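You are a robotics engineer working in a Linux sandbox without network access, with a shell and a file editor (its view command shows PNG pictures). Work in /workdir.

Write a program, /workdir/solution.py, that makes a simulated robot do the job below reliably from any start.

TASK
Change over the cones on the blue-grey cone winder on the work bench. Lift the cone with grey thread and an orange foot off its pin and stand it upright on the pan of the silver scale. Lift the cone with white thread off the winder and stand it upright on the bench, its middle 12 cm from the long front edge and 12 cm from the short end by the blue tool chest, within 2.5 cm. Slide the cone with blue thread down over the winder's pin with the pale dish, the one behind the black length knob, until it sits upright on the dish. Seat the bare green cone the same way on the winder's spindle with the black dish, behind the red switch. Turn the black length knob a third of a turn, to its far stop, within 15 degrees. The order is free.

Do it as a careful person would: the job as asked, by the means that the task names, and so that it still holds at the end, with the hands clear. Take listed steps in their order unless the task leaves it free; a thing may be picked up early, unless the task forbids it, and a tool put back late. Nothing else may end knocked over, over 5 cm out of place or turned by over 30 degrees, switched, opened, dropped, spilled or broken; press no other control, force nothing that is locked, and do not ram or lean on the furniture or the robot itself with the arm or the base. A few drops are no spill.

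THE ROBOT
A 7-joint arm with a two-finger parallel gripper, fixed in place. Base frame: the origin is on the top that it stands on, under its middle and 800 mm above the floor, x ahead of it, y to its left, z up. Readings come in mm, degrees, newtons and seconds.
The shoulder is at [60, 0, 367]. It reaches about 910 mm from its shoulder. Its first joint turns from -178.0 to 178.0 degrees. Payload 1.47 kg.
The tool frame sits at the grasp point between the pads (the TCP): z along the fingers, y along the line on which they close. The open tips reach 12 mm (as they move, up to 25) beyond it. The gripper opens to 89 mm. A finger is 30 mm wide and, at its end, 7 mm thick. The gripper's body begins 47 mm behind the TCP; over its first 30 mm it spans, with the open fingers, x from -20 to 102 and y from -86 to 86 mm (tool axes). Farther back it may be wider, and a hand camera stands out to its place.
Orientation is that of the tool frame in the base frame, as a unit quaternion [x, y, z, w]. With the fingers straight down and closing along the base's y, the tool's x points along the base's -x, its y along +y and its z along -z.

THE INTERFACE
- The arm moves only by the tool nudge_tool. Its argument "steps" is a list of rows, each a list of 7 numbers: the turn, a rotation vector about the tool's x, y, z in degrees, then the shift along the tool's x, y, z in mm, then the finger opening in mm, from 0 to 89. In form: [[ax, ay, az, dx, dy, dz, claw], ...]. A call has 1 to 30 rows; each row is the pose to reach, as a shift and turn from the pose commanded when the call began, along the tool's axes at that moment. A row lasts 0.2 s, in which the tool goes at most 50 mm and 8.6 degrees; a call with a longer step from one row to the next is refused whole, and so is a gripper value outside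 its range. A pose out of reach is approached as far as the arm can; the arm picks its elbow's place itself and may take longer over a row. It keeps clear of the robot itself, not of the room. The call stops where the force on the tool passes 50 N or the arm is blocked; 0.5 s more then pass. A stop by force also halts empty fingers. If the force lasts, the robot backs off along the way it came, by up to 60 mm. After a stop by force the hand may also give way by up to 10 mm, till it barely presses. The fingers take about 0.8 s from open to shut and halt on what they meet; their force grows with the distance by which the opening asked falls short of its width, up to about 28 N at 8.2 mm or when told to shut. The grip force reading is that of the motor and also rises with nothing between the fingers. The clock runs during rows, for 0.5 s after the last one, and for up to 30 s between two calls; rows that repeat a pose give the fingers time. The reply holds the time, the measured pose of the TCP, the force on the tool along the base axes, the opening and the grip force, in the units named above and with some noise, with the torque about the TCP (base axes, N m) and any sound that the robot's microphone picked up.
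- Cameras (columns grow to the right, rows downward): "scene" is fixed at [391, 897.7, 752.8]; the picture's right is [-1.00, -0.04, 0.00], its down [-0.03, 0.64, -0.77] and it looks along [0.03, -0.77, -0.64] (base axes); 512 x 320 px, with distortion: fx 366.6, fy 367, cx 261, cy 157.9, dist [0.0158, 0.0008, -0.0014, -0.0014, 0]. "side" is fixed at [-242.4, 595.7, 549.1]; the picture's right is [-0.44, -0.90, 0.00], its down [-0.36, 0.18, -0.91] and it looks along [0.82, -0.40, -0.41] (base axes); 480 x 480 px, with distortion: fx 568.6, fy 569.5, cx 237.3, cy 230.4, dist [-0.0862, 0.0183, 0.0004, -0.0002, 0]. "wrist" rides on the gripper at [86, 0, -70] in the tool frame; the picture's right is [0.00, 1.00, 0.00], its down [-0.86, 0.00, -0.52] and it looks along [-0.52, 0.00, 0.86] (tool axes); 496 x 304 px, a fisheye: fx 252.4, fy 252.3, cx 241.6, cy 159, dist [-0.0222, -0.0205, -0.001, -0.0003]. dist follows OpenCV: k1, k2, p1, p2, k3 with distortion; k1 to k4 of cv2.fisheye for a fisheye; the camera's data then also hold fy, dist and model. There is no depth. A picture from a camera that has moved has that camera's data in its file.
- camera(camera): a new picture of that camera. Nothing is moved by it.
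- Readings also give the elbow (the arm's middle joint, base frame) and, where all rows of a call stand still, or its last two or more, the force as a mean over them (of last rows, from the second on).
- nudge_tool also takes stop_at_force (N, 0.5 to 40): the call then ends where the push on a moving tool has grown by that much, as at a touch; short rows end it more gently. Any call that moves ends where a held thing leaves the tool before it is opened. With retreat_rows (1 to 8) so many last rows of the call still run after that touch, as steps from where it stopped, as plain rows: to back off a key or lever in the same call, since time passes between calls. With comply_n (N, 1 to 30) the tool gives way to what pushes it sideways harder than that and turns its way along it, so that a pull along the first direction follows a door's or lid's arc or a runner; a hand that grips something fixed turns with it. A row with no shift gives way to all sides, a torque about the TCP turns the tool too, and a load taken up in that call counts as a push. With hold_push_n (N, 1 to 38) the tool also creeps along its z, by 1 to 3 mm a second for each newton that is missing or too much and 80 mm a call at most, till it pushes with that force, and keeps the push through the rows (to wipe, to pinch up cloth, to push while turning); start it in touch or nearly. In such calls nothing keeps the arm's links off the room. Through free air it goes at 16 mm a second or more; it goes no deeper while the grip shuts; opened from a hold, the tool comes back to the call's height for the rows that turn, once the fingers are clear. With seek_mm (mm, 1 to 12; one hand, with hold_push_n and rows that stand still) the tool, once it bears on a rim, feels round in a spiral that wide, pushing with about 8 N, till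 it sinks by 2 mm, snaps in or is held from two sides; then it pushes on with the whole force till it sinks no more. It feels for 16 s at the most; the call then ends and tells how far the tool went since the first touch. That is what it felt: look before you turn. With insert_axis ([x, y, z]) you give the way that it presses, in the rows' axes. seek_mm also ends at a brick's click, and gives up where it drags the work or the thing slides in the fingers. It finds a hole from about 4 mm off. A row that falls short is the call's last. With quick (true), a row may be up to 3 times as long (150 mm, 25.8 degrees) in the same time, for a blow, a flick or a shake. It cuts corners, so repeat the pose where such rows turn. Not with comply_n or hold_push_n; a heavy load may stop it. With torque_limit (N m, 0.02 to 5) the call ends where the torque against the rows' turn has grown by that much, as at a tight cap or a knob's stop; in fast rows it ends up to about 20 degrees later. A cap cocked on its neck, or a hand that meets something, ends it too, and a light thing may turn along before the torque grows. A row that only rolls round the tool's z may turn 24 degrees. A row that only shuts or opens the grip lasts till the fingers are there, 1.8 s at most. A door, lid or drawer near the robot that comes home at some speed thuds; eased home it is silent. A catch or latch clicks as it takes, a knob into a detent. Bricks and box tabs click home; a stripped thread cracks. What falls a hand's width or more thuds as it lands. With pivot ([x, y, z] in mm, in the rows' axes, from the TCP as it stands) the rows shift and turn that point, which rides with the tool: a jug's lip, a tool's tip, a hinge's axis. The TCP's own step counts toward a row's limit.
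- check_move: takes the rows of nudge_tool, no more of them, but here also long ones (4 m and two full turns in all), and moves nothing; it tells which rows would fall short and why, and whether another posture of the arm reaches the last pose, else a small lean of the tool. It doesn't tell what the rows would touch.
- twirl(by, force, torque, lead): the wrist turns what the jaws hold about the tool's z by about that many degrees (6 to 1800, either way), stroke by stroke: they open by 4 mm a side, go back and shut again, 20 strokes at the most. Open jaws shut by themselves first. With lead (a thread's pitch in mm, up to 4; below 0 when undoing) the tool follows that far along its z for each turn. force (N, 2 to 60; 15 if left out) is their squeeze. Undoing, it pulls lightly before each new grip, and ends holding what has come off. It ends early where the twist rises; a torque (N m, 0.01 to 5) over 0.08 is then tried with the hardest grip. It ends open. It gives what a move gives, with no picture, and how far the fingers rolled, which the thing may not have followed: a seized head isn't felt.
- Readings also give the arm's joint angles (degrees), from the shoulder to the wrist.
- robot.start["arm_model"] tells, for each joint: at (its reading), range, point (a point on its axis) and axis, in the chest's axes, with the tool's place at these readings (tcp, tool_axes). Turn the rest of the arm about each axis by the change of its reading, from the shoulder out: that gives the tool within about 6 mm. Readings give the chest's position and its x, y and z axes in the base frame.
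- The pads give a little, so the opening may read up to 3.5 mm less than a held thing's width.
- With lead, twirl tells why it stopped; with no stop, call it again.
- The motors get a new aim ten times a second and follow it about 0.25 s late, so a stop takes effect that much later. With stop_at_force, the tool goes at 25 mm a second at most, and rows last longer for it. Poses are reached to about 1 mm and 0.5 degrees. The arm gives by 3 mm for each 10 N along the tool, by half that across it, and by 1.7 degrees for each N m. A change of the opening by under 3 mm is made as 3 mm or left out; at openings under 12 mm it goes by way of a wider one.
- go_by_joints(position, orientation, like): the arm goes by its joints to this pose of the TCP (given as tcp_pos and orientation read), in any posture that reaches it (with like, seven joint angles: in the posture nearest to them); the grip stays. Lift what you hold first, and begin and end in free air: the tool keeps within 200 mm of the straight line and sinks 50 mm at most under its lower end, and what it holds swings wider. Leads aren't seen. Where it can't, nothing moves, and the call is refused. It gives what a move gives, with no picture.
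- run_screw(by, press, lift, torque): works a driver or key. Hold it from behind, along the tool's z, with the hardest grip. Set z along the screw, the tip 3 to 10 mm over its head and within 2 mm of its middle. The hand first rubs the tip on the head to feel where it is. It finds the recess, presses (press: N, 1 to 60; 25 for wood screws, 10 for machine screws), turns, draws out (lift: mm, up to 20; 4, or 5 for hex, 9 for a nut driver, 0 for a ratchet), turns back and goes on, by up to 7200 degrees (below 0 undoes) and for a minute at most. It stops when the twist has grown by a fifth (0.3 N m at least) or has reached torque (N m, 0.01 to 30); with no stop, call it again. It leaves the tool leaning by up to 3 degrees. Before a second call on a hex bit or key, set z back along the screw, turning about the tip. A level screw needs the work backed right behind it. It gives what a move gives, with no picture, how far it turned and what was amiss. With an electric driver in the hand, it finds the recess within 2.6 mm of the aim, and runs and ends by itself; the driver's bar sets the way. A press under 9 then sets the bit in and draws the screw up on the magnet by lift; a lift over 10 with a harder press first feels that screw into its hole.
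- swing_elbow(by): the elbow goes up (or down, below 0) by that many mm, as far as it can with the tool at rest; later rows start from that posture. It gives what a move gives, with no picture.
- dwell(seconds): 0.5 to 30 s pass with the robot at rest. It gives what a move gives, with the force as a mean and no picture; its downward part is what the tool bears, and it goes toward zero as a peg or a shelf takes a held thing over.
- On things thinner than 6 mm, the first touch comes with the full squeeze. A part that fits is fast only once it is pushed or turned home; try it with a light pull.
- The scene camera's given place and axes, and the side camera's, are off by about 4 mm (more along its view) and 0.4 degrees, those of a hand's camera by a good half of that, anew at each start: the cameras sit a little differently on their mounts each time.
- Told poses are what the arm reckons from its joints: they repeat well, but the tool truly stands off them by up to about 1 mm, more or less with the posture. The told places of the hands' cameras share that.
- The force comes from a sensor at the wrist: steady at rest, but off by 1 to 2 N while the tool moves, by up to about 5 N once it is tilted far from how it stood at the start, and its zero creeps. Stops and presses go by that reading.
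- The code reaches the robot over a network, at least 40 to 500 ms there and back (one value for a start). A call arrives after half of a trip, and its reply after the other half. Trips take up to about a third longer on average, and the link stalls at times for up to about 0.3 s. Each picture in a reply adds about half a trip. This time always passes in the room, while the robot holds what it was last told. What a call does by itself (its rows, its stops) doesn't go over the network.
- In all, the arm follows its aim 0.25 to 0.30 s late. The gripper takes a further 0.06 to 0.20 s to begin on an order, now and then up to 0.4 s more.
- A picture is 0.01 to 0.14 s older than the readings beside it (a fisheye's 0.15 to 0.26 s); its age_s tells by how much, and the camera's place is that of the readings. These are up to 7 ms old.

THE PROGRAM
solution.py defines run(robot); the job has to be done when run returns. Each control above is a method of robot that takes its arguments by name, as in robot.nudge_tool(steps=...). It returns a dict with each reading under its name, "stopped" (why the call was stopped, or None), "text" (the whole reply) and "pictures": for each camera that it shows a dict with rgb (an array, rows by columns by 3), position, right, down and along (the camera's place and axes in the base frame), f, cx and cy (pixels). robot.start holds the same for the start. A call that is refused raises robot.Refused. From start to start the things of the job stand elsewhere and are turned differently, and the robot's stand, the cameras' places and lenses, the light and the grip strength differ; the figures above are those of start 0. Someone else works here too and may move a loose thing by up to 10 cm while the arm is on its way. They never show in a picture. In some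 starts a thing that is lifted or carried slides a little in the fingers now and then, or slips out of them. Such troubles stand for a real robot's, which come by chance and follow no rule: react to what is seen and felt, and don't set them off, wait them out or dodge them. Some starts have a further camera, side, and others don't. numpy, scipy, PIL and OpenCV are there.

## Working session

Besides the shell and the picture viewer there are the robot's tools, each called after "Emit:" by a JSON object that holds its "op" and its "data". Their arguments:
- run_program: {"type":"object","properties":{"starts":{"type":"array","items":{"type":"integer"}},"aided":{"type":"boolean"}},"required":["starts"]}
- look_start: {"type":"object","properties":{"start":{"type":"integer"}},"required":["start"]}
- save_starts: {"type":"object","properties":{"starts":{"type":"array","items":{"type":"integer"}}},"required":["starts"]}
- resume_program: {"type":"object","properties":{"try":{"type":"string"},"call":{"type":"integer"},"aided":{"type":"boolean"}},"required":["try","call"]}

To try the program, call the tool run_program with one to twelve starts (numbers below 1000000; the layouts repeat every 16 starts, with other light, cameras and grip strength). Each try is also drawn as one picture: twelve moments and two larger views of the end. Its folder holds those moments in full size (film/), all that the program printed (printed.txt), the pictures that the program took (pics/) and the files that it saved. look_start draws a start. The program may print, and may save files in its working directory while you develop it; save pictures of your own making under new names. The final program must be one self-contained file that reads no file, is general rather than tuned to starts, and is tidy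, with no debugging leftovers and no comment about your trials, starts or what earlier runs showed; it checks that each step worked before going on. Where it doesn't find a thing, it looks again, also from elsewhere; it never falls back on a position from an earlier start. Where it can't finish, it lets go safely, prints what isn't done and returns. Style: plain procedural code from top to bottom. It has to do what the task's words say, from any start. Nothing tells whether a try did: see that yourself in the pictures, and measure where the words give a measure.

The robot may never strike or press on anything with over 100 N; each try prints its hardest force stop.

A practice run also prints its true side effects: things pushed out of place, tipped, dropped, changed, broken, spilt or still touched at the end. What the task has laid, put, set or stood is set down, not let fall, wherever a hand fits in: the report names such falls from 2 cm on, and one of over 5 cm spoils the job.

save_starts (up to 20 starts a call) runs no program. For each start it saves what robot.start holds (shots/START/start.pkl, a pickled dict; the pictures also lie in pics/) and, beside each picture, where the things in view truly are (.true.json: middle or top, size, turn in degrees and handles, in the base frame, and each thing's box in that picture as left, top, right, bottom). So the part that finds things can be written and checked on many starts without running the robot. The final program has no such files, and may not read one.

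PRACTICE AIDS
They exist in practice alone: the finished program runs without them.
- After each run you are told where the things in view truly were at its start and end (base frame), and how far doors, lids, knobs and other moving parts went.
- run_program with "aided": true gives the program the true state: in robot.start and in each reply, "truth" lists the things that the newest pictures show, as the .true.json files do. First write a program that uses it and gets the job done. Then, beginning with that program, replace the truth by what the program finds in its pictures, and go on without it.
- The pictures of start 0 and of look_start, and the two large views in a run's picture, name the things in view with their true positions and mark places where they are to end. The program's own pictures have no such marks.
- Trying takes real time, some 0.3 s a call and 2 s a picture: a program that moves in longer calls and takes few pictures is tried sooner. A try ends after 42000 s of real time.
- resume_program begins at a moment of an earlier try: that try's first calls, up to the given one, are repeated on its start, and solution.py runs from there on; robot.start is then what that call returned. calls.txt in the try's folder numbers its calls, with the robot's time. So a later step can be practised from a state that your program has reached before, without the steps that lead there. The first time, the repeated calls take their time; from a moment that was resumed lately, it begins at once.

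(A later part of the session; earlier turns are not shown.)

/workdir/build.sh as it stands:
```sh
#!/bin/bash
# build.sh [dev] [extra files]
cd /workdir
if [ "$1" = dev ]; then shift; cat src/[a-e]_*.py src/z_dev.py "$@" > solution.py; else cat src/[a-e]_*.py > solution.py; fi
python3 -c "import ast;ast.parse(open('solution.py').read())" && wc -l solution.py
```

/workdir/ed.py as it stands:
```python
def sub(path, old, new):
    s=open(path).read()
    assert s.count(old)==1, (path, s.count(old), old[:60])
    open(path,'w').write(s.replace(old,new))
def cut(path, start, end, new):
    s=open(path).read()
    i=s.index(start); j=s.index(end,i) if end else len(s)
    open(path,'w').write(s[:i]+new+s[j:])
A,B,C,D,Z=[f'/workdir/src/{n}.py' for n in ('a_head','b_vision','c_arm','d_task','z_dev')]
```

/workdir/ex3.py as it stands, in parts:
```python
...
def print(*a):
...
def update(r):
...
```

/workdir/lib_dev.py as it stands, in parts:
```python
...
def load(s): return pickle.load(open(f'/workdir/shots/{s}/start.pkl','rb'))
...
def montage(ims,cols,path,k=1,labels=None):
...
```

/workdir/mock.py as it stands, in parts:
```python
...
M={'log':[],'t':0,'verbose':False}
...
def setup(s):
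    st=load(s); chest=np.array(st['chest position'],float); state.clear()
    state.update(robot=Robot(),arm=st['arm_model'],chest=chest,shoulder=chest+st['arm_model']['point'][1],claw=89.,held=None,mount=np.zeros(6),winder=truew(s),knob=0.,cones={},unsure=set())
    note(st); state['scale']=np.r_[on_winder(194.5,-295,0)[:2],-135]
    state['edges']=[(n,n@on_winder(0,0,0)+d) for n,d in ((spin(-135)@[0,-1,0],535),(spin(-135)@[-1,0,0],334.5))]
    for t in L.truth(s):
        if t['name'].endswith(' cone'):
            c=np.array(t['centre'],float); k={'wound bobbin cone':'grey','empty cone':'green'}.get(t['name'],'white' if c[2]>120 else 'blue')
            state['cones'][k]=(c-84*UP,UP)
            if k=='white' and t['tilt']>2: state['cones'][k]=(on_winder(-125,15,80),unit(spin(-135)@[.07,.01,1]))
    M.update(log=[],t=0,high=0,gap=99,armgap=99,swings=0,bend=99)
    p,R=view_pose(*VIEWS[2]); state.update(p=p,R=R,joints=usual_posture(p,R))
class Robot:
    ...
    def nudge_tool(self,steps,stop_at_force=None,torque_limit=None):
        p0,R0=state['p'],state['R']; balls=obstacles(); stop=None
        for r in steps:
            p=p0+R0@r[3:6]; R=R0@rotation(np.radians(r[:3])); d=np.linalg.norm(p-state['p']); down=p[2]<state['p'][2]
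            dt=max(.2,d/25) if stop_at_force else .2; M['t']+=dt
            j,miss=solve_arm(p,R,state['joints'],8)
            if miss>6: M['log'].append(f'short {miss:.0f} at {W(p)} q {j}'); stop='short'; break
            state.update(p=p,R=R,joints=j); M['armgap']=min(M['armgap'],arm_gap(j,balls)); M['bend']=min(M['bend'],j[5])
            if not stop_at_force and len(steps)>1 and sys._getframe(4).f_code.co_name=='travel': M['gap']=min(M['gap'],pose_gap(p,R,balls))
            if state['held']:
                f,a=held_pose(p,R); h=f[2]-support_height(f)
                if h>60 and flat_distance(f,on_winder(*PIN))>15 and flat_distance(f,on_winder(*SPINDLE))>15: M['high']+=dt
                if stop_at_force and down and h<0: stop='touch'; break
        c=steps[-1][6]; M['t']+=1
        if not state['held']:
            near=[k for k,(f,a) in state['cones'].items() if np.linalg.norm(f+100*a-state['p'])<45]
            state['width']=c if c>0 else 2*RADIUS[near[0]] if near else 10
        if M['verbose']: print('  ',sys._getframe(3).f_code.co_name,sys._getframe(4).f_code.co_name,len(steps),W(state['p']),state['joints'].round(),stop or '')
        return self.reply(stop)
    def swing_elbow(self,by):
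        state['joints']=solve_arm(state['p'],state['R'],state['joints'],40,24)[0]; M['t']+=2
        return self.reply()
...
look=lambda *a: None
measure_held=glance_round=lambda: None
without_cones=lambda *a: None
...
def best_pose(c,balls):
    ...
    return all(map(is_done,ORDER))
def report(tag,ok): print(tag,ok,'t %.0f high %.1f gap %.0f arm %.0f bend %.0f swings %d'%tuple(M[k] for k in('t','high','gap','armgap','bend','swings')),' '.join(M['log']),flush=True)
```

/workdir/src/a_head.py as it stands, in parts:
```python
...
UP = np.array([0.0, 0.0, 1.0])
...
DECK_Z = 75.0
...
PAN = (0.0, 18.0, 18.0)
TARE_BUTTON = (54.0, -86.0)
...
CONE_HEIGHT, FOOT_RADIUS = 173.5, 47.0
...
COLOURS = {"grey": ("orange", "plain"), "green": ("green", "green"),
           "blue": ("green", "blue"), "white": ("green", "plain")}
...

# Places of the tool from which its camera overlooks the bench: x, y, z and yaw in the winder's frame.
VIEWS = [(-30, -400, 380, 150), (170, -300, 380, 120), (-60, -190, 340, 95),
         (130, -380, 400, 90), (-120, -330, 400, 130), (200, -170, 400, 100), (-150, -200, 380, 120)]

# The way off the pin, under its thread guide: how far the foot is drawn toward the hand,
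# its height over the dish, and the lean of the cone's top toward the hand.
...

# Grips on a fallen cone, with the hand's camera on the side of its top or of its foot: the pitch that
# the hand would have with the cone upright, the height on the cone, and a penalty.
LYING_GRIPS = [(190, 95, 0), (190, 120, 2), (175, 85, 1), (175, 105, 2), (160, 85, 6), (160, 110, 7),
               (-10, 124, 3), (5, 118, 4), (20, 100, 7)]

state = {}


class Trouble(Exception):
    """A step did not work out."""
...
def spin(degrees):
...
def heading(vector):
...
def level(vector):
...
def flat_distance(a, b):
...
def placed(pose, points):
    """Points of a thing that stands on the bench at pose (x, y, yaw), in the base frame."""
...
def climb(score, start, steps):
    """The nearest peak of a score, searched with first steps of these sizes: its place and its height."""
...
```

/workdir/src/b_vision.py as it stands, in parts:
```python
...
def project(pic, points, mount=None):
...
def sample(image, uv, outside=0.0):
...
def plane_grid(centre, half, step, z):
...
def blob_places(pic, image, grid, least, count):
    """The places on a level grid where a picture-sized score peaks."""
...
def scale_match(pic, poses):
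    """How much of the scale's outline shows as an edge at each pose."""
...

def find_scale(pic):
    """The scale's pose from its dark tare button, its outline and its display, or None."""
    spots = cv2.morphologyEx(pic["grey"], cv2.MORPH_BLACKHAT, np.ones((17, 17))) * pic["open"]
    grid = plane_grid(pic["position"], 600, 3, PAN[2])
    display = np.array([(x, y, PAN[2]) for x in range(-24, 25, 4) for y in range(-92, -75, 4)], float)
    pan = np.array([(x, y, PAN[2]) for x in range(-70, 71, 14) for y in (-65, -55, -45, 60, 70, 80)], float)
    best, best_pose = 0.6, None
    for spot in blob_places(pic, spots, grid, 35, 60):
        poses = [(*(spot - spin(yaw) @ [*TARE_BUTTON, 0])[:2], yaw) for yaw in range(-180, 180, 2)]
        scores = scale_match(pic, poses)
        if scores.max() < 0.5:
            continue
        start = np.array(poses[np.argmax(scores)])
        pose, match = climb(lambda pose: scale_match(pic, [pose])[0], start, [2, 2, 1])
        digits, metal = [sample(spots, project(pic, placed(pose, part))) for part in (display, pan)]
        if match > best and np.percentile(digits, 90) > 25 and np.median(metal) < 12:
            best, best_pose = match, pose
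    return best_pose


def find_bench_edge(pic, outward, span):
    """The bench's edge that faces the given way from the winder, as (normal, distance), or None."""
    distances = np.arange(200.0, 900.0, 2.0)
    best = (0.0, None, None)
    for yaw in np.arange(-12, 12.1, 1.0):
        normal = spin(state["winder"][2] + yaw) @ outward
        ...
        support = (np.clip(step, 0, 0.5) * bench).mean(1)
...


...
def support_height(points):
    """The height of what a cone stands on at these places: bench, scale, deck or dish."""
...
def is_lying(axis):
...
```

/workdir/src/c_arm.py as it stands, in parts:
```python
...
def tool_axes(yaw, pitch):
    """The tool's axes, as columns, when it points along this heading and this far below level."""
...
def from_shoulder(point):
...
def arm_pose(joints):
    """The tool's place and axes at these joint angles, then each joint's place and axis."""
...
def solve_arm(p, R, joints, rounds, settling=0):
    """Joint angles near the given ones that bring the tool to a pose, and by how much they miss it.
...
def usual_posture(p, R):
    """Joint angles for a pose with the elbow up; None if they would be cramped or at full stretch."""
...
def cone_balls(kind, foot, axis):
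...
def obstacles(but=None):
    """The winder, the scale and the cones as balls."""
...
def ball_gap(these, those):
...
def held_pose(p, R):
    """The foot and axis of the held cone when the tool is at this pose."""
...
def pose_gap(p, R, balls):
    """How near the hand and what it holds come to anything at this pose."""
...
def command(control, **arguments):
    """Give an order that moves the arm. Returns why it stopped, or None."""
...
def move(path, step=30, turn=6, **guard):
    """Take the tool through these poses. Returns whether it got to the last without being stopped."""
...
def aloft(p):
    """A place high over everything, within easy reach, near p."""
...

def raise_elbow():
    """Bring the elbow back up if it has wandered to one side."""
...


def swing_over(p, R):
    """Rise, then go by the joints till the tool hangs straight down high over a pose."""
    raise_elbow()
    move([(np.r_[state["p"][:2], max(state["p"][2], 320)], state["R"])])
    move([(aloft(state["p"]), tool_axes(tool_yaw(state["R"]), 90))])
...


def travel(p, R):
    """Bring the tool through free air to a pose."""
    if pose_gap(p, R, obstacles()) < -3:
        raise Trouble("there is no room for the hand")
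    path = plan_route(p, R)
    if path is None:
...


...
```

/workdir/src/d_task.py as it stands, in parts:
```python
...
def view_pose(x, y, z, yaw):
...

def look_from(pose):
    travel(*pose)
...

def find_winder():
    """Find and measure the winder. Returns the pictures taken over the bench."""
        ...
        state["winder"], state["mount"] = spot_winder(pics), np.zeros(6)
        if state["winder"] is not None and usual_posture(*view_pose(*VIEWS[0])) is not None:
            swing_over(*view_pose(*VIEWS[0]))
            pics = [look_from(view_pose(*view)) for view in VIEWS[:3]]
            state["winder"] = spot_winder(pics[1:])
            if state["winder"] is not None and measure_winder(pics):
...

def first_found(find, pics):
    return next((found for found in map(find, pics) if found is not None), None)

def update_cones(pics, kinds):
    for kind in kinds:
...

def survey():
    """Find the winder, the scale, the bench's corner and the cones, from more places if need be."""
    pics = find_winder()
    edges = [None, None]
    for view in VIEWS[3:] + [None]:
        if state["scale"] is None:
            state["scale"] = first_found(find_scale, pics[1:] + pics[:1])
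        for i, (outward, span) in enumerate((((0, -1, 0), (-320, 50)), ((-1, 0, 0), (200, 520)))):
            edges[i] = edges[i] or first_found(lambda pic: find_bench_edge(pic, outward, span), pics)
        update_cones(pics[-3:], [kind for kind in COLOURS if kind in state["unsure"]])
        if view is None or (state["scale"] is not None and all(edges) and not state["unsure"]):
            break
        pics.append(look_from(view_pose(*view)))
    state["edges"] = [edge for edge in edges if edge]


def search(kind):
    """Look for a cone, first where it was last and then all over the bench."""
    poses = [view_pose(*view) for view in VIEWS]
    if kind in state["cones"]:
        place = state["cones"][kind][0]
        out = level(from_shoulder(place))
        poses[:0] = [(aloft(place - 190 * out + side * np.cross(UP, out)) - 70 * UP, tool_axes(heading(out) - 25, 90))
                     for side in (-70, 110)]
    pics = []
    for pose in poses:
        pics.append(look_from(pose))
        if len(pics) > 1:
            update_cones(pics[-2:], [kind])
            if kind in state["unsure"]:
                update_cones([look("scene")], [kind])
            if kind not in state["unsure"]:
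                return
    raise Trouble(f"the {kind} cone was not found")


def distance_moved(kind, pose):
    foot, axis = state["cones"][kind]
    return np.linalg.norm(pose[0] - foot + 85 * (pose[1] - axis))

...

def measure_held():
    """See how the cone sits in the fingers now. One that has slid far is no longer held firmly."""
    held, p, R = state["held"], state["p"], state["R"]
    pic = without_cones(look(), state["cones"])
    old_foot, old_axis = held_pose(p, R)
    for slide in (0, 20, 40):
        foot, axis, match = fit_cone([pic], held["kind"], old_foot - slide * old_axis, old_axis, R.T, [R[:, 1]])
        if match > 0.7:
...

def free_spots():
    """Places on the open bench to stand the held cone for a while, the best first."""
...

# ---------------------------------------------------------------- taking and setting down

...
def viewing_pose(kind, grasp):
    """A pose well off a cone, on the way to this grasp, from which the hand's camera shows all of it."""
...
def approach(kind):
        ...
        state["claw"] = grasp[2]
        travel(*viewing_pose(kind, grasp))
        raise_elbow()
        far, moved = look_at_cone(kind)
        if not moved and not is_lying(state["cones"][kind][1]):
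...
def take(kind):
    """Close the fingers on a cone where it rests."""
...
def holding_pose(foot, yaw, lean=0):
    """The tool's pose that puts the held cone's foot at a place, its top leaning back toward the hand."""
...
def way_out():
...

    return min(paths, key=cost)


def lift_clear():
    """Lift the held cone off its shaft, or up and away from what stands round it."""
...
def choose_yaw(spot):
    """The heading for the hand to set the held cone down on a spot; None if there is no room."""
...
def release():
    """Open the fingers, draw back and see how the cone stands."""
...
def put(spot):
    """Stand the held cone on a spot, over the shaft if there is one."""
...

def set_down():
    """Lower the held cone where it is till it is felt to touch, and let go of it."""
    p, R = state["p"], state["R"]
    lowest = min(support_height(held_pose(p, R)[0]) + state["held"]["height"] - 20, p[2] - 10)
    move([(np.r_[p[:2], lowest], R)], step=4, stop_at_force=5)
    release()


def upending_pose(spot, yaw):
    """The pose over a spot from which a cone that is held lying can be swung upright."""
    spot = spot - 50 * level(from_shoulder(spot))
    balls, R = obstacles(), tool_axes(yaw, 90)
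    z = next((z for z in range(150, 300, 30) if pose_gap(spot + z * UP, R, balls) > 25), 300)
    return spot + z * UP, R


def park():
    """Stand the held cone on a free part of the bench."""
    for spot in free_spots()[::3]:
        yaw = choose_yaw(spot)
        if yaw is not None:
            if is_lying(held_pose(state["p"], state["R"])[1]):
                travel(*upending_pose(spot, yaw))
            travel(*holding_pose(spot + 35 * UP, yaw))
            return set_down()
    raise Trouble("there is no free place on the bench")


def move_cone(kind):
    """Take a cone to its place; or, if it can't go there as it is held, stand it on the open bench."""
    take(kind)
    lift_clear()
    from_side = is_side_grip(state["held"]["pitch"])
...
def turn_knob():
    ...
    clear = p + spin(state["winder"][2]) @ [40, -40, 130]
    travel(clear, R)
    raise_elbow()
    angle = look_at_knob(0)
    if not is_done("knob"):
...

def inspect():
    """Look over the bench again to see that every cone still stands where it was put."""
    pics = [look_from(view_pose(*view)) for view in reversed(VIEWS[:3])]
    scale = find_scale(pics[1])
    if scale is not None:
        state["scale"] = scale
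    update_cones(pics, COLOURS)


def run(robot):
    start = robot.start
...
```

```bash
cd /workdir && python3 - <<'E'
exec(open('ed.py').read())
cut(A,'# Places of the tool from which','# The way off the pin','''# Places of the tool from which its camera overlooks the bench: x, y, z and yaw in the winder's frame.
MAIN_VIEWS = [(-30, -400, 380, 150), (130, -380, 400, 90), (170, -300, 380, 120), (-60, -190, 340, 95)]
SPARE_VIEWS = [(-120, -330, 400, 130), (200, -170, 400, 100), (-150, -200, 380, 120), (170, -450, 420, 120)]

''')
cut(A,'# Grips on a fallen cone','state = {}','''# Grips on a fallen cone, with the hand's camera on the side of its top or of its foot: the pitch that
# the hand would have with the cone upright, the height on the cone, and a penalty. In the grips of the
# last row the hand would point upward, so they only serve to lay the cone in a better place.
LYING_GRIPS = [(190, 95, 0), (190, 120, 2), (175, 85, 1), (175, 105, 2), (160, 85, 6), (160, 110, 7), (145, 110, 10),
               (-10, 124, 3), (5, 118, 4), (20, 100, 7), (35, 100, 9), (50, 115, 11),
               (205, 95, 22), (205, 125, 23), (220, 105, 24), (-25, 95, 22), (-25, 125, 23), (-40, 105, 24)]

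''')
cut(B,'def find_scale(pic):','def find_bench_edge','''def scale_fits(pic):
    """Poses, with their match, at which a picture shows the scale's dark tare button, outline and display."""
    spots = cv2.morphologyEx(pic["grey"], cv2.MORPH_BLACKHAT, np.ones((17, 17))) * pic["open"]
    grid = plane_grid(pic["position"], 600, 3, PAN[2])
    display = np.array([(x, y, PAN[2]) for x in range(-24, 25, 4) for y in range(-92, -75, 4)], float)
    pan = np.array([(x, y, PAN[2]) for x in range(-70, 71, 14) for y in (-65, -55, -45, 60, 70, 80)], float)
    fits = []
    for spot in blob_places(pic, spots, grid, 35, 60):
        poses = [(*(spot - spin(yaw) @ [*TARE_BUTTON, 0])[:2], yaw) for yaw in range(-180, 180, 2)]
        scores = scale_match(pic, poses)
        if scores.max() > 0.55:
            pose, match = climb(lambda pose: scale_match(pic, [pose])[0], np.array(poses[scores.argmax()]), [2, 2, 1])
            digits, metal = [sample(spots, project(pic, placed(pose, part))) for part in (display, pan)]
            if np.percentile(digits, 90) > 25 and np.median(metal) < 6 and np.percentile(metal, 85) < 32:
                fits.append((pose, match))
    return fits


def find_scale(pics):
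    """The scale's pose as the best of these pictures shows it; or None."""
    fits = [(pose, match) for pic in pics for pose, match in scale_fits(pic)
            if match > 0.7 and support_height([*pose[:2], 0]) < DECK_Z]
    return max(fits, key=lambda fit: fit[1])[0] if fits else None


''')
sub(D,'''usual_posture(*view_pose(*VIEWS[0])) is not None:
            swing_over(*view_pose(*VIEWS[0]))
            pics = [look_from(view_pose(*view)) for view in VIEWS[:3]]
''','''usual_posture(*view_pose(*MAIN_VIEWS[0])) is not None:
            swing_over(*view_pose(*MAIN_VIEWS[0]))
            pics = look_from([view_pose(*view) for view in MAIN_VIEWS])
''')
cut(D,'def look_from(pose):','def find_winder','''def look_from(poses):
    """Pictures from those of these poses to which the hand gets."""
    pics = []
    for pose in poses:
        try:
            travel(*pose)
            pics.append(look())
        except Trouble as trouble:
            print(f"A view is left out: {trouble}.")
    return pics


''')
cut(D,'def survey():','def distance_moved','''def survey():
    """Find the winder, the scale, the bench's corner and the cones, from more places if need be."""
    pics = find_winder()
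    edges = [None, None]
    for view in SPARE_VIEWS + [None]:
        if state["scale"] is None:
            state["scale"] = find_scale(pics)
        for i, (outward, span) in enumerate((((0, -1, 0), (-320, 50)), ((-1, 0, 0), (200, 520)))):
            edges[i] = edges[i] or next(filter(None, (find_bench_edge(pic, outward, span) for pic in pics)), None)
        update_cones(pics, [kind for kind in COLOURS if kind in state["unsure"]])
        if view is None or (state["scale"] is not None and all(edges) and not state["unsure"]):
            break
        pics = pics[-1:] + look_from([view_pose(*view)])
    state["edges"] = [edge for edge in edges if edge]


def views_of(place):
    """Two poses, side by side, from which the hand's camera looks down on a place."""
    out = level(from_shoulder(place))
    spots = [aloft(place - 190 * out + side * np.cross(UP, out)) - 70 * UP for side in (-70, 110)]
    return [(spot, tool_axes(heading(from_shoulder(spot)) - 30, 90)) for spot in spots]


def search(kind):
    """Look for a cone, first where it was last and then all over the bench."""
    poses = views_of(state["cones"][kind][0]) if kind in state["cones"] else []
    pics = []
    for pose in poses + [view_pose(*view) for view in MAIN_VIEWS + SPARE_VIEWS]:
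        pics += look_from([pose])
        if len(pics) > 1:
            update_cones(pics[-2:], [kind])
            if kind in state["unsure"]:
                update_cones([look("scene")], [kind])
            if kind not in state["unsure"]:
                return
    raise Trouble(f"the {kind} cone was not found")


''')
cut(D,'def first_found','def update_cones','')
cut(D,'def inspect():','def run(robot)','''def inspect():
    """Look over the bench again to see that every cone still stands where it was put."""
    pics = look_from([view_pose(*view) for view in reversed(MAIN_VIEWS)])
    scale = find_scale(pics)
    if scale is not None:
        state["scale"] = scale
    update_cones(pics, COLOURS)


''')
sub(D,'''        measure_held()
        if not free and held_pose(state["p"], state["R"])[0][2] < spot[2] + 10:
            return
    raise''','''        measure_held()
        height = held_pose(state["p"], state["R"])[0][2] - spot[2]
        if not free and height < 10:
            return
    if height > 20:
        lift_clear()
    raise''')
cut(D,'def free_spots():','# ---------------------------------------------------------------- taking','''def free_spots(axis):
    """Places on the open bench for the foot of the held cone, with its axis this way, the best first."""
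    kind, balls = state["held"]["kind"], obstacles()
    rated = []
    for spot in placed(state["winder"], [(x, y, 0) for x in range(-240, 101, 20) for y in range(-460, -239, 20)]):
        foot = spot - 80 * level(axis) + FOOT_RADIUS * UP if is_lying(axis) else spot
        gap = ball_gap(cone_balls(kind, foot, axis), balls)
        margin = 190 if is_lying(axis) else 75
        if gap > 20 and all(normal @ spot < distance - margin for normal, distance in state["edges"]):
            stretch = max(0, abs(flat_distance(spot, state["shoulder"]) - 560) - 50)
            rated.append((0.05 * flat_distance(spot, state["p"]) + 0.5 * stretch - min(gap, 70), foot))
    return [foot for _, foot in sorted(rated, key=lambda item: item[0])]


''')
cut(D,'def set_down():','def upending_pose','''def set_down():
    """Lower the held cone where it is till it is felt to touch, and let go of it."""
    p, R = state["p"], state["R"]
    foot, axis = held_pose(p, R)
    lowest = min(support_height(foot) + (20 if is_lying(axis) else state["held"]["height"] - 20), p[2] - 10)
    move([(np.r_[p[:2], lowest], R)], step=4, stop_at_force=5)
    release()


def lay_down():
    """Lay a cone that is held lying on a free part of the bench, where it is easier to take."""
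    axis = held_pose(state["p"], state["R"])[1]
    choices = []
    for turn in range(-90, 91, 30):
        R = spin(turn) @ state["R"]
        choices += [(foot - R @ state["held"]["foot"], R, state["width"] + 20, 0.05 * abs(turn) + rank)
                    for rank, foot in enumerate(free_spots(spin(turn) @ axis)[:12:2])]
    choice = best_pose(choices, obstacles())
    if choice is None:
        raise Trouble("there is no free place on the bench")
    travel(choice[0] + 35 * UP, choice[1])
    set_down()


''')
cut(D,'def park():','def move_cone','''def park():
    """Stand the held cone on a free part of the bench; if its grip does not allow that, lay it there."""
    lying = is_lying(held_pose(state["p"], state["R"])[1])
    for spot in free_spots(UP)[::3] if -15 < state["held"]["pitch"] < 195 else []:
        yaw = choose_yaw(spot)
        if yaw is not None:
            if lying:
                travel(*upending_pose(spot, yaw))
            travel(*holding_pose(spot + 35 * UP, yaw))
            return set_down()
    if not lying:
        raise Trouble("there is no free place on the bench")
    lay_down()


''')
E
sed -i 's/view_pose(\*VIEWS\[2\])/view_pose(*MAIN_VIEWS[3])/; s/measure_held=glance_round=lambda: None/measure_held=glance_round=lambda *a: None/' mock.py
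cat runmock.sh; ./build.sh dev; grep -n "VIEWS" src/*.py | cut -c1-140; time bash runmock.sh 21 22 14 2>&1 | cut -c1-260 | tail -50
```

```text
export OMP_NUM_THREADS=1 OPENBLAS_NUM_THREADS=1; (python3 t10.py $1 $3 > /tmp/g.txt 2>&1 &  python3 t10.py $2 $3 > /tmp/w.txt 2>&1; wait); cat /tmp/g.txt /tmp/w.txt > /tmp/a.txt; grep -c True /tmp/a.txt; grep -c False /tmp/a.txt; awk '!/ True / || /short/ || $10<8 || $14>9' /tmp/a.txt | uniq -c | cut -c6-210
1594 solution.py
src/a_head.py:61:MAIN_VIEWS = [(-30, -400, 380, 150), (130, -380, 400, 90), (170, -300, 380, 120), (-60, -190, 340, 95)]
src/a_head.py:62:SPARE_VIEWS = [(-120, -330, 400, 130), (200, -170, 400, 100), (-150, -200, 380, 120), (170, -450, 420, 120)]
src/d_task.py:26:        if state["winder"] is not None and usual_posture(*view_pose(*MAIN_VIEWS[0])) is not None:
src/d_task.py:27:            swing_over(*view_pose(*MAIN_VIEWS[0]))
src/d_task.py:28:            pics = look_from([view_pose(*view) for view in MAIN_VIEWS])
src/d_task.py:53:    for view in SPARE_VIEWS + [None]:
src/d_task.py:76:    for pose in poses + [view_pose(*view) for view in MAIN_VIEWS + SPARE_VIEWS]:
src/d_task.py:582:    pics = look_from([view_pose(*view) for view in reversed(MAIN_VIEWS)])
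27
1
 1 Trouble: there is no free place on the bench.
 1 Trouble in setting the cone aside: there is no free place on the bench.
 9 Trouble: there is no room to take the green cone.
 1 12 False t 66 high 2.4 gap 24 arm 48 bend 29 swings 0 green [-184.  -66.  121.] -104 | green 73/70:7 -22/90:49 green knob
 1 11 True t 172 high 18.6 gap 26 arm 44 bend 26 swings 12 white [-191. -296.   46.] 92 | green blue white -82/60:5 9/76:50 179/2:40 white 9/35:42 13/35:42 knob
 1 3 True t 167 high 17.7 gap 26 arm 44 bend 11 swings 1 white [ 227. -476.   46.] -144 | green blue white 30/60:5 173/2:40 white 13/35:42 short 23 at [   8.2 -500.8  372. ] q [ 173.    22.8 -103.   127.3 
 1 7 True t 173 high 15.8 gap 26 arm 44 bend 20 swings 12 white [-146. -356.   46.] 23 | green blue 15/28:26 white -157/89:25 175/2:40 white 5/35:42 13/35:42 knob
 1 2 True t 167 high 9.2 gap 25 arm 44 bend 3 swings 1 white [ -64. -478.   46.] 4 | green blue 25/28:21 -20/28:26 white -175/89:25 -174/2:40 white 15/35:42 short 14 at [ -17.7 -462.5  450. ] q [ 173.   -2
 1 4 True t 172 high 15.6 gap 25 arm 44 bend 26 swings 12 white [ -94. -475.   46.] 36 | green blue white -146/75:14 -169/2:40 white 15/35:42 13/35:42 knob
 4 Trouble: there is no room for the hand at the blue cone's place.
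real	1m14.845s
user	2m21.868s
sys	0m0.812s
```

```bash
cd /workdir && grep -n "short\|False" /tmp/a.txt | cut -c1-700; cat t11.py
```

```text
13:12 False t 66 high 2.4 gap 24 arm 48 bend 29 swings 0 green [-184.  -66.  121.] -104 | green 73/70:7 -22/90:49 green knob
19:3 True t 167 high 17.7 gap 26 arm 44 bend 11 swings 1 white [ 227. -476.   46.] -144 | green blue white 30/60:5 173/2:40 white 13/35:42 short 23 at [   8.2 -500.8  372. ] q [ 173.    22.8 -103.   127.3  -37.1   53.3  101.2] 9/35:42 knob
21:2 True t 167 high 9.2 gap 25 arm 44 bend 3 swings 1 white [ -64. -478.   46.] 4 | green blue 25/28:21 -20/28:26 white -175/89:25 -174/2:40 white 15/35:42 short 14 at [ -17.7 -462.5  450. ] q [ 173.   -20.  -100.6   88.9  -19.7   87.5   68.6] 13/35:42 knob
exec(open('mock.py').read())
_pr=plan_route
def plan_route(p,R):
    r=_pr(p,R)
    if r is None:
        balls=obstacles(); yaw,tilt=turning(p,R); path=cheapest_route(p,yaw,tilt,balls)
        j=state['joints']; bad=None
        for a,B in poses_along(path,20,5):
            j,miss=solve_arm(a,B,j,5)
            if miss>5 or abs(j[6])>172 or abs(j[2])>80 or j[5]<-20 or arm_gap(j,balls)<0: bad=(W(a),j.round(),round(miss),round(arm_gap(j,balls))); break
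        print('  NO ROUTE',W(state['p']),'->',W(p),'yaw %.0f'%yaw,'clear',keeps_clear(path,balls,5),'endgap %.0f'%pose_gap(p,R,balls),bad)
    return r
def case(s,kind,x,y,h):
    print('CASE',s,kind,x,y,h); setup(s)
    for k in ORDER[:ORDER.index(kind)]: state['cones'][k]=(goal(k),UP)
    f=on_winder(x,y,0); f[2]=support_height(f)+46; sl=np.arctan((FOOT_RADIUS-RADIUS[kind])/145)
    state['cones'][kind]=(f,spin(h)@[np.cos(sl),0,-np.sin(sl)])
    for i in range(2):
        if not is_done(kind): attempt(do_step,kind); print('  at',W(state['cones'][kind][0]))
for c in sys.argv[1:]:
    c=c.split(); case(int(c[0]),c[1],*map(float,c[2:]))
```

```bash
cd /workdir && sed -i 's/^for c in sys.argv\[1:\]:/M["verbose"]=True\nfor c in sys.argv[1:]:/' t11.py && python3 t11.py "2 white -64 -478 4" "12 green -184 -66 -104" 2>&1 | cut -c1-170 | grep -v set_fingers | head -50
```

```text
CASE 2 white -64.0 -478.0 4.0
   go travel 10 [ -71.  -455.5  222.1] [  44.   24.   15.  104.   -8.   53. -133.] 
   go travel 30 [-159.4 -447.2  151.3] [ 81.  57. -26.  69.  -8.  67.  43.] 
   go travel 2 [-165.  -446.7  103.9] [ 77.  70. -26.  50.  -3.  77.  52.] 
   take move_cone 9 [-158.1 -404.6   36.2] [ 75.  73. -26.  59.  -4.  66.  52.] 
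   go lift_clear 10 [-173.6 -462.5   74.2] [ 73.  82. -25.  33.  -2.  84.  53.] 
Trouble: there is no free place on the bench.
Trouble in setting the cone aside: there is no free place on the bench.
   set_down let_go 14 [-173.6 -462.5   35.5] [ 72.  89. -27.  26.   0.  84.  54.] short
   go release 6 [-173.6 -462.5   35.5] [ 72.  89. -27.  25.   0.  84.  54.] short
Trouble in letting go: the arm was stopped on its way.
   let_go attempt 9 [-173.6 -462.5   35.5] [ 72.  89. -27.  25.   0.  84.  54.] short
  at [ -79.5 -536.    45.3]
  NO ROUTE [-173.6 -462.5   35.5] -> [  74.6 -404.6  380. ] yaw 196 clear True endgap 50 (array([-167.7, -488.1,   65.5]), array([ 71.,  91., -27.,  15.,   0.,  92.,  54.
   swing_over travel 10 [-173.6 -462.5  234.6] [ 72.  72. -27.  24.  -4. 100.  47.] short
   swing_over travel 9 [ -20.5 -443.1  450. ] [ 82.   6. -27.  90.   3.  84.  46.] 
   go travel 2 [  74.6 -404.6  380. ] [  55.  -14.    0.  123.    0.   71. -150.] 
   go travel 5 [ 136.8 -573.5  380. ] [  67.  -13.   12.  121.    3.   71. -152.] 
  at [ -79.5 -536.    45.3]
CASE 12 green -184.0 -66.0 -104.0
   go travel 4 [-94.1 -81.2 294.3] [  21.   22.   -2.   94.    1.   64. -139.] 
   go travel 30 [-69.7 -40.1 339.7] [ 35.  11. -24. 106.  11.  52.  27.] 
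   go travel 15 [-111.6  -48.2  189.9] [ 54.  39. -37.  97.   5.  47. 129.] 
   take move_cone 8 [-105.4  -22.6  114.4] [ 48.  48. -34.  97.   8.  38. 127.] 
   go lift_clear 5 [-105.4  -22.6  152.4] [ 49.  43. -35.  97.   7.  42. 127.] 
Trouble: there is no free place on the bench.
Trouble in setting the cone aside: there is no free place on the bench.
   set_down let_go 15 [-105.4  -22.6   95. ] [ 47.  50. -33.  97.   9.  37. 127.] 
   go release 6 [-111.6  -48.2  170.6] [ 53.  41. -37.  98.   6.  45. 129.] 
  at [-184.   -66.   101.6]
Trouble: there is no room to take the green cone.
  at [-184.   -66.   101.6]
```

```bash
cd /workdir && python3 - <<'E'
exec(open('ed.py').read())
sub(D,'margin = 190 if is_lying(axis) else 75','margin = 130 if is_lying(axis) else 75')
E
python3 - <<'E'
s=open('/workdir/mock.py').read()
s=s.replace("if stop_at_force and down and h<0: stop='touch'; break","if stop_at_force and down and h<(46 if is_lying(a) else 0): stop='touch'; break")
open('/workdir/mock.py','w').write(s)
E
python3 t11.py "1 blue -211 -325 69" "2 white -271.5 -303.5 0" "12 green -184 -66 -104" 2>&1 | cut -c1-170 | grep -v set_fingers | head -70;  time bash runmock.sh 31 32 40 2>&1 | cut -c1-230 | grep -v "swings 1[0-9]" | tail -40
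```

```text
CASE 1 blue -211.0 -325.0 69.0
   go travel 9 [-200.3 -391.6  214.4] [  42.   39.   11.   84.  -10.   47. -133.] 
   go travel 25 [-272.7 -313.1  102.7] [ 29.  67.   9.  60.  45.  47. -54.] 
   take move_cone 9 [-301.3 -359.3   44. ] [ 35.  84.   9.  38.  42.  48. -48.] 
   go lift_clear 10 [-258.8 -316.9   82. ] [ 29.  66.  11.  65.  47.  44. -58.] 
   go travel 6 [ -57.2 -321.8   80. ] [ 12.  38.  22. 119.  68.  30. -90.] 
   set_down lay_down 16 [ -57.2 -321.8   42.5] [ 12.  44.  23. 116.  70.  27. -94.] touch
   go release 6 [ -28.6 -275.5  101.2] [  8.  32.  20. 123.  64.  36. -90.] 
  at [  33.1 -287.5   44.5]
   go travel 23 [   6.8 -357.9  225.2] [  26.    8.   22.  126.   -4.   47. -134.] 
   go travel 20 [ -48.1 -323.6  127.3] [ 41.  26.   3. 120.   1.  31. -26.] 
   take move_cone 9 [ -52.4 -325.5   47.4] [ 42.  38.   2. 117.   0.  22. -26.] 
   go lift_clear 5 [ -52.4 -325.5   85.4] [ 41.  32.   2. 118.   0.  27. -26.] 
   go travel 14 [ -10.  -321.2  150. ] [ 61.  19. -17. 125.   9.  36.  51.] 
   go travel 15 [ -63.8 -313.6  128.3] [125.  81. -60. 117. -42.  35. 145.] 
   set_down park 14 [ -63.8 -313.6   92.5] [123.  85. -57. 113. -41.  36. 147.] touch
   go release 6 [ -20.5 -386.8  107.5] [132.  78. -53. 116. -37.  46. 144.] 
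  at [ -60. -320.    0.]
CASE 2 white -271.5 -303.5 0.0
   go travel 8 [-217.  -296.6  190.8] [  36.   39.    8.   94.  -12.   26. -131.] 
   go travel 30 [-264.2 -206.7  141.9] [ 51.  55. -19.  80.  35.  21.   5.] 
   go travel 3 [-297.9 -250.8  106.8] [ 62.  68. -32.  70.  35.  19.  33.] 
   take move_cone 9 [-337.7 -233.4   39.6] [ 51.  90. -34.  36.  31.  28.  42.] 
   go lift_clear 10 [-279.7 -248.9   77.6] [ 62.  68. -29.  75.  37.  14.  30.] 
   go travel 11 [-156.5 -281.5   75.6] [ 12.  49.  29. 107.  31.   9. -55.] 
   set_down lay_down 14 [-156.5 -281.5   35.9] [ 12.  55.  30. 104.  30.   6. -58.] touch
   go release 6 [-121.6 -255.8  103.1] [  4.  42.  33. 115.  32.  10. -58.] 
  at [ -62.7 -259.3   42.3]
   go travel 23 [ -94.9 -320.6  218.4] [  12.   30.   37.  101.  -22.   56. -124.] 
   go travel 21 [-176.8 -289.9  115.5] [ 54.  52. -18.  78.  18.  53. -28.] 
   take move_cone 9 [-176.9 -289.9   35.5] [ 53.  61. -16.  75.  20.  46. -29.] 
   go lift_clear 10 [-236.9 -289.9   73.5] [ 48.  73. -16.  45.  17.  64. -24.] 
   go travel 15 [-190.1 -302.3  210. ] [ 63.  50. -34.  69.  27.  68.  55.] 
   go travel 15 [-244.3 -287.7  152.7] [ 91. 100. -74.  59.  -8.  57. 110.] 
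   set_down park 14 [-244.3 -287.7  117.2] [ 88. 104. -74.  52.  -8.  60. 113.] touch
   go release 6 [-216.1 -367.9  132.2] [ 97. 101. -72.  55.  -7.  66. 112.] 
  at [-240. -300.    0.]
CASE 12 green -184.0 -66.0 -104.0
   go travel 4 [-94.1 -81.2 294.3] [  21.   22.   -2.   94.    1.   64. -139.] 
   go travel 30 [-69.7 -40.1 339.7] [ 35.  11. -24. 106.  11.  52.  27.] 
   go travel 15 [-111.6  -48.2  189.9] [ 54.  39. -37.  97.   5.  47. 129.] 
   take move_cone 8 [-105.4  -22.6  114.4] [ 48.  48. -34.  97.   8.  38. 127.] 
   go lift_clear 5 [-105.4  -22.6  152.4] [ 49.  43. -35.  97.   7.  42. 127.] 
   go travel 30 [  34.4 -207.3  145.4] [-22.  14.  41. 139.  17.  35. -64.] 
   go travel 27 [ -30.3 -403.1   75.4] [  17.   46.   45.  111.  -48.   63. -131.] 
   set_down lay_down 14 [ -30.3 -403.1   35.8] [  20.   51.   41.  110.  -51.   60. -129.] touch
   go release 6 [ -48.4 -422.2  111.4] [  19.   44.   47.  106.  -44.   68. -132.] 
  at [-120.  -401.4   42.5]
  NO ROUTE [ -48.4 -422.2  111.4] -> [  10.3 -429.8  215.7] yaw -28 clear True endgap 50 (array([  10.3, -429.8,  215.7]), array([ -23.,    6.,   82.,  136.,   -9.,   44.
   swing_over travel 7 [ -48.4 -422.2  320. ] [  58.   16.    3.   97.  -11.   84. -158.] 
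   swing_over travel 5 [ -48.4 -422.2  450. ] [  54.    0.    2.   96.   -0.   83. -167.] 
   go travel 7 [  10.3 -429.8  215.7] [  58.    1.   -0.  136.   -0.   43. -137.] 
   go travel 6 [ -23.7 -399.7  116.5] [  53.   18.    1.  135.   -1.   25. -171.] 
   take move_cone 9 [ -26.6 -399.8   36.6] [  53.   32.    0.  132.   -2.   14. -171.] 
   go lift_clear 10 [ -42.1 -457.7   74.6] [  60.   28.    0.  127.   -2.   22. -164.] 
   go travel 30 [ -18.7 -449.7  132.6] [ 99.  22. -38. 130.  24.  35.  -7.] 
   go travel 9 [ -11.7 -447.3  150. ] [112.  22. -51. 132.  29.  38.  42.] 
   go travel 15 [ -64.9 -454.5  128.3] [158. 105. -65. 122.  14.  34. 107.] 
   set_down park 14 [ -64.9 -454.5   92.5] [157. 108. -62. 118.  14.  36. 111.] touch
   go release 6 [  -8.3 -517.9  107.5] [166. 103. -63. 117.  13.  47. 111.] 
  at [ -60. -460.    0.]
79
1
 1 15 True t 224 high 18.1 gap 25 arm 44 bend 7 swings 1 grey [-106. -442.   46.] 50 | green grey -129/73:26 16/88:50 170/73:25 grey 170/88:22 -174/2:40 grey short 36 at [  41.9 -509.1  441.3] q [173.  -19
 1 4 True t 138 high 15.2 gap 23 arm 44 bend 13 swings 1 green [ -81. -423.   46.] -173 | blue 15/28:23 -20/28:26 green 7/87:18 -179/2:40 green short 18 at [  55.5 -514.2  380.7] q [173.   18.3 -98.  121.2
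 1 12 True t 197 high 13.3 gap 25 arm 44 bend 2 swings 1 grey [-201. -421.   46.] -16 | green grey 164/88:30 -172/2:40 grey short 10 at [ -66.7 -481.   441.3] q [ 173.   -14.6 -100.3   94.   -19.9   81.3  
 4 Trouble: there is no room for the hand at the blue cone's place.
 1 Trouble: the arm was stopped on its way.
19 Trouble: the arm could not rise.
 1 6 False t 123 high 4.6 gap 27 arm 44 bend 28 swings 0 white [-208. -460.   46.] -1 | green blue white 175/75:14 8/84:50 short 14 at [-243.9 -387.5  137.9] q [41.8 92.5  4.4 -1.   6.9 88.5 10.4] white 17
 1 15 True t 190 high 18.0 gap 25 arm 44 bend 7 swings 1 grey [-183. -399.   46.] -160 | green grey 20/88:30 -174/2:40 grey short 36 at [  41.9 -509.1  441.3] q [173.  -19.5 -95.9  93.1 -25.1  83.8  77.3] 
real	3m23.305s
user	6m41.117s
sys	0m1.679s
```

```bash
cd /workdir && python3 - <<'E'
exec(open('ed.py').read())
sub(D,'''    return min(paths, key=cost)
''','''    return next((path for path in sorted(paths, key=cost) if usual_posture(*path[-1]) is not None), paths[0])
''')
sub(D,'''        travel(*viewing_pose(kind, grasp))
        raise_elbow()
''','''        travel(*viewing_pose(kind, grasp))
''')
sub(D,'''    travel(clear, R)
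    raise_elbow()
''','''    travel(clear, R)
''')
sub(C,'''    """Rise, then go by the joints till the tool hangs straight down high over a pose."""
    raise_elbow()
''','''    """Rise, then go by the joints till the tool hangs straight down high over a pose."""
''')
cut(C,'def raise_elbow():','def swing_over','')
sub(C,'''    """Bring the tool through free air to a pose."""
    if pose_gap(p, R, obstacles()) < -3:
        raise Trouble("there is no room for the hand")
''','''    """Bring the tool through free air to a pose, with the elbow raised first if it has wandered to one side."""
    if pose_gap(p, R, obstacles()) < -3:
        raise Trouble("there is no room for the hand")
    if abs(state["joints"][2]) > 28 and np.linalg.norm(p - state["p"]) > 25:
        command(state["robot"].swing_elbow, by=150)
''')
E
python3 - <<'E'
s=open('/workdir/mock.py').read()
s=s.replace("state.update(p=p,R=R,joints=j);","state.update(p=p,R=R,joints=j); el=arm_pose(j)[2][3]; M['elb']=min(M.get('elb',999),el[0]);")
s=s.replace("M.update(log=[],t=0,","M.update(elb=999,log=[],t=0,")
s=s.replace("def report(tag,ok): print(tag,ok,'t %.0f high %.1f gap %.0f arm %.0f bend %.0f swings %d'%tuple(M[k] for k in('t','high','gap','armgap','bend','swings'))","def report(tag,ok): print(tag,ok,'t %.0f high %.1f gap %.0f arm %.0f elb %.0f swings %d'%tuple(M[k] for k in('t','high','gap','armgap','elb','swings'))")
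s=s.replace("""state['joints']=solve_arm(state['p'],state['R'],state['joints'],40,24)[0]; M['t']+=2""","""j=np.array(state['joints'],float); M['t']+=2
        for _ in range(40):
            place,axes,pts,h=arm_pose(j); J=np.vstack([np.cross(h,place-pts).T,300*h.T]); n=np.linalg.svd(J)[2][-1]
            c=[solve_arm(state['p'],state['R'],j+s*3*n,3) for s in (1,-1)]; c=[q for q,m in c if m<1 and arm_pose(q)[2][3][2]>pts[3][2]+.3]
            if not c: break
            j=c[0]
        state['joints']=j""")
open('/workdir/mock.py','w').write(s)
E
./build.sh dev; time bash runmock.sh 31 32 40 2>&1 | cut -c1-200 | grep -v "swings 1[0-9]" | tail -20; awk '/ True | False /{print $12}' /tmp/a.txt | sort -n | head -30 | tr '\n' ' '; cat > t12.py <<'E'
exec(open('dev.py').read())
ims=[load(s)['pictures']['scene']['rgb'] for s in (0,2,5,9,11,14)]
montage(ims,3,'/workdir/pics/m.png',1,[str(load(s)['pictures']['scene']['position']) for s in (0,2,5,9,11,14)])
E
python3 t12.py
```

```text
1587 solution.py
80
0
 4 Trouble: there is no room for the hand at the blue cone's place.
-183 -167 -166 -160 -157 -151 -150 -149 -143 -138 -128 -126 -124 -122 -116 -115 -113 -112 -111 -109 -108 -108 -107 -107 -104 -102 -100 -100 -95 -93 
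real	3m19.867s
user	6m32.874s
sys	0m1.677s
```

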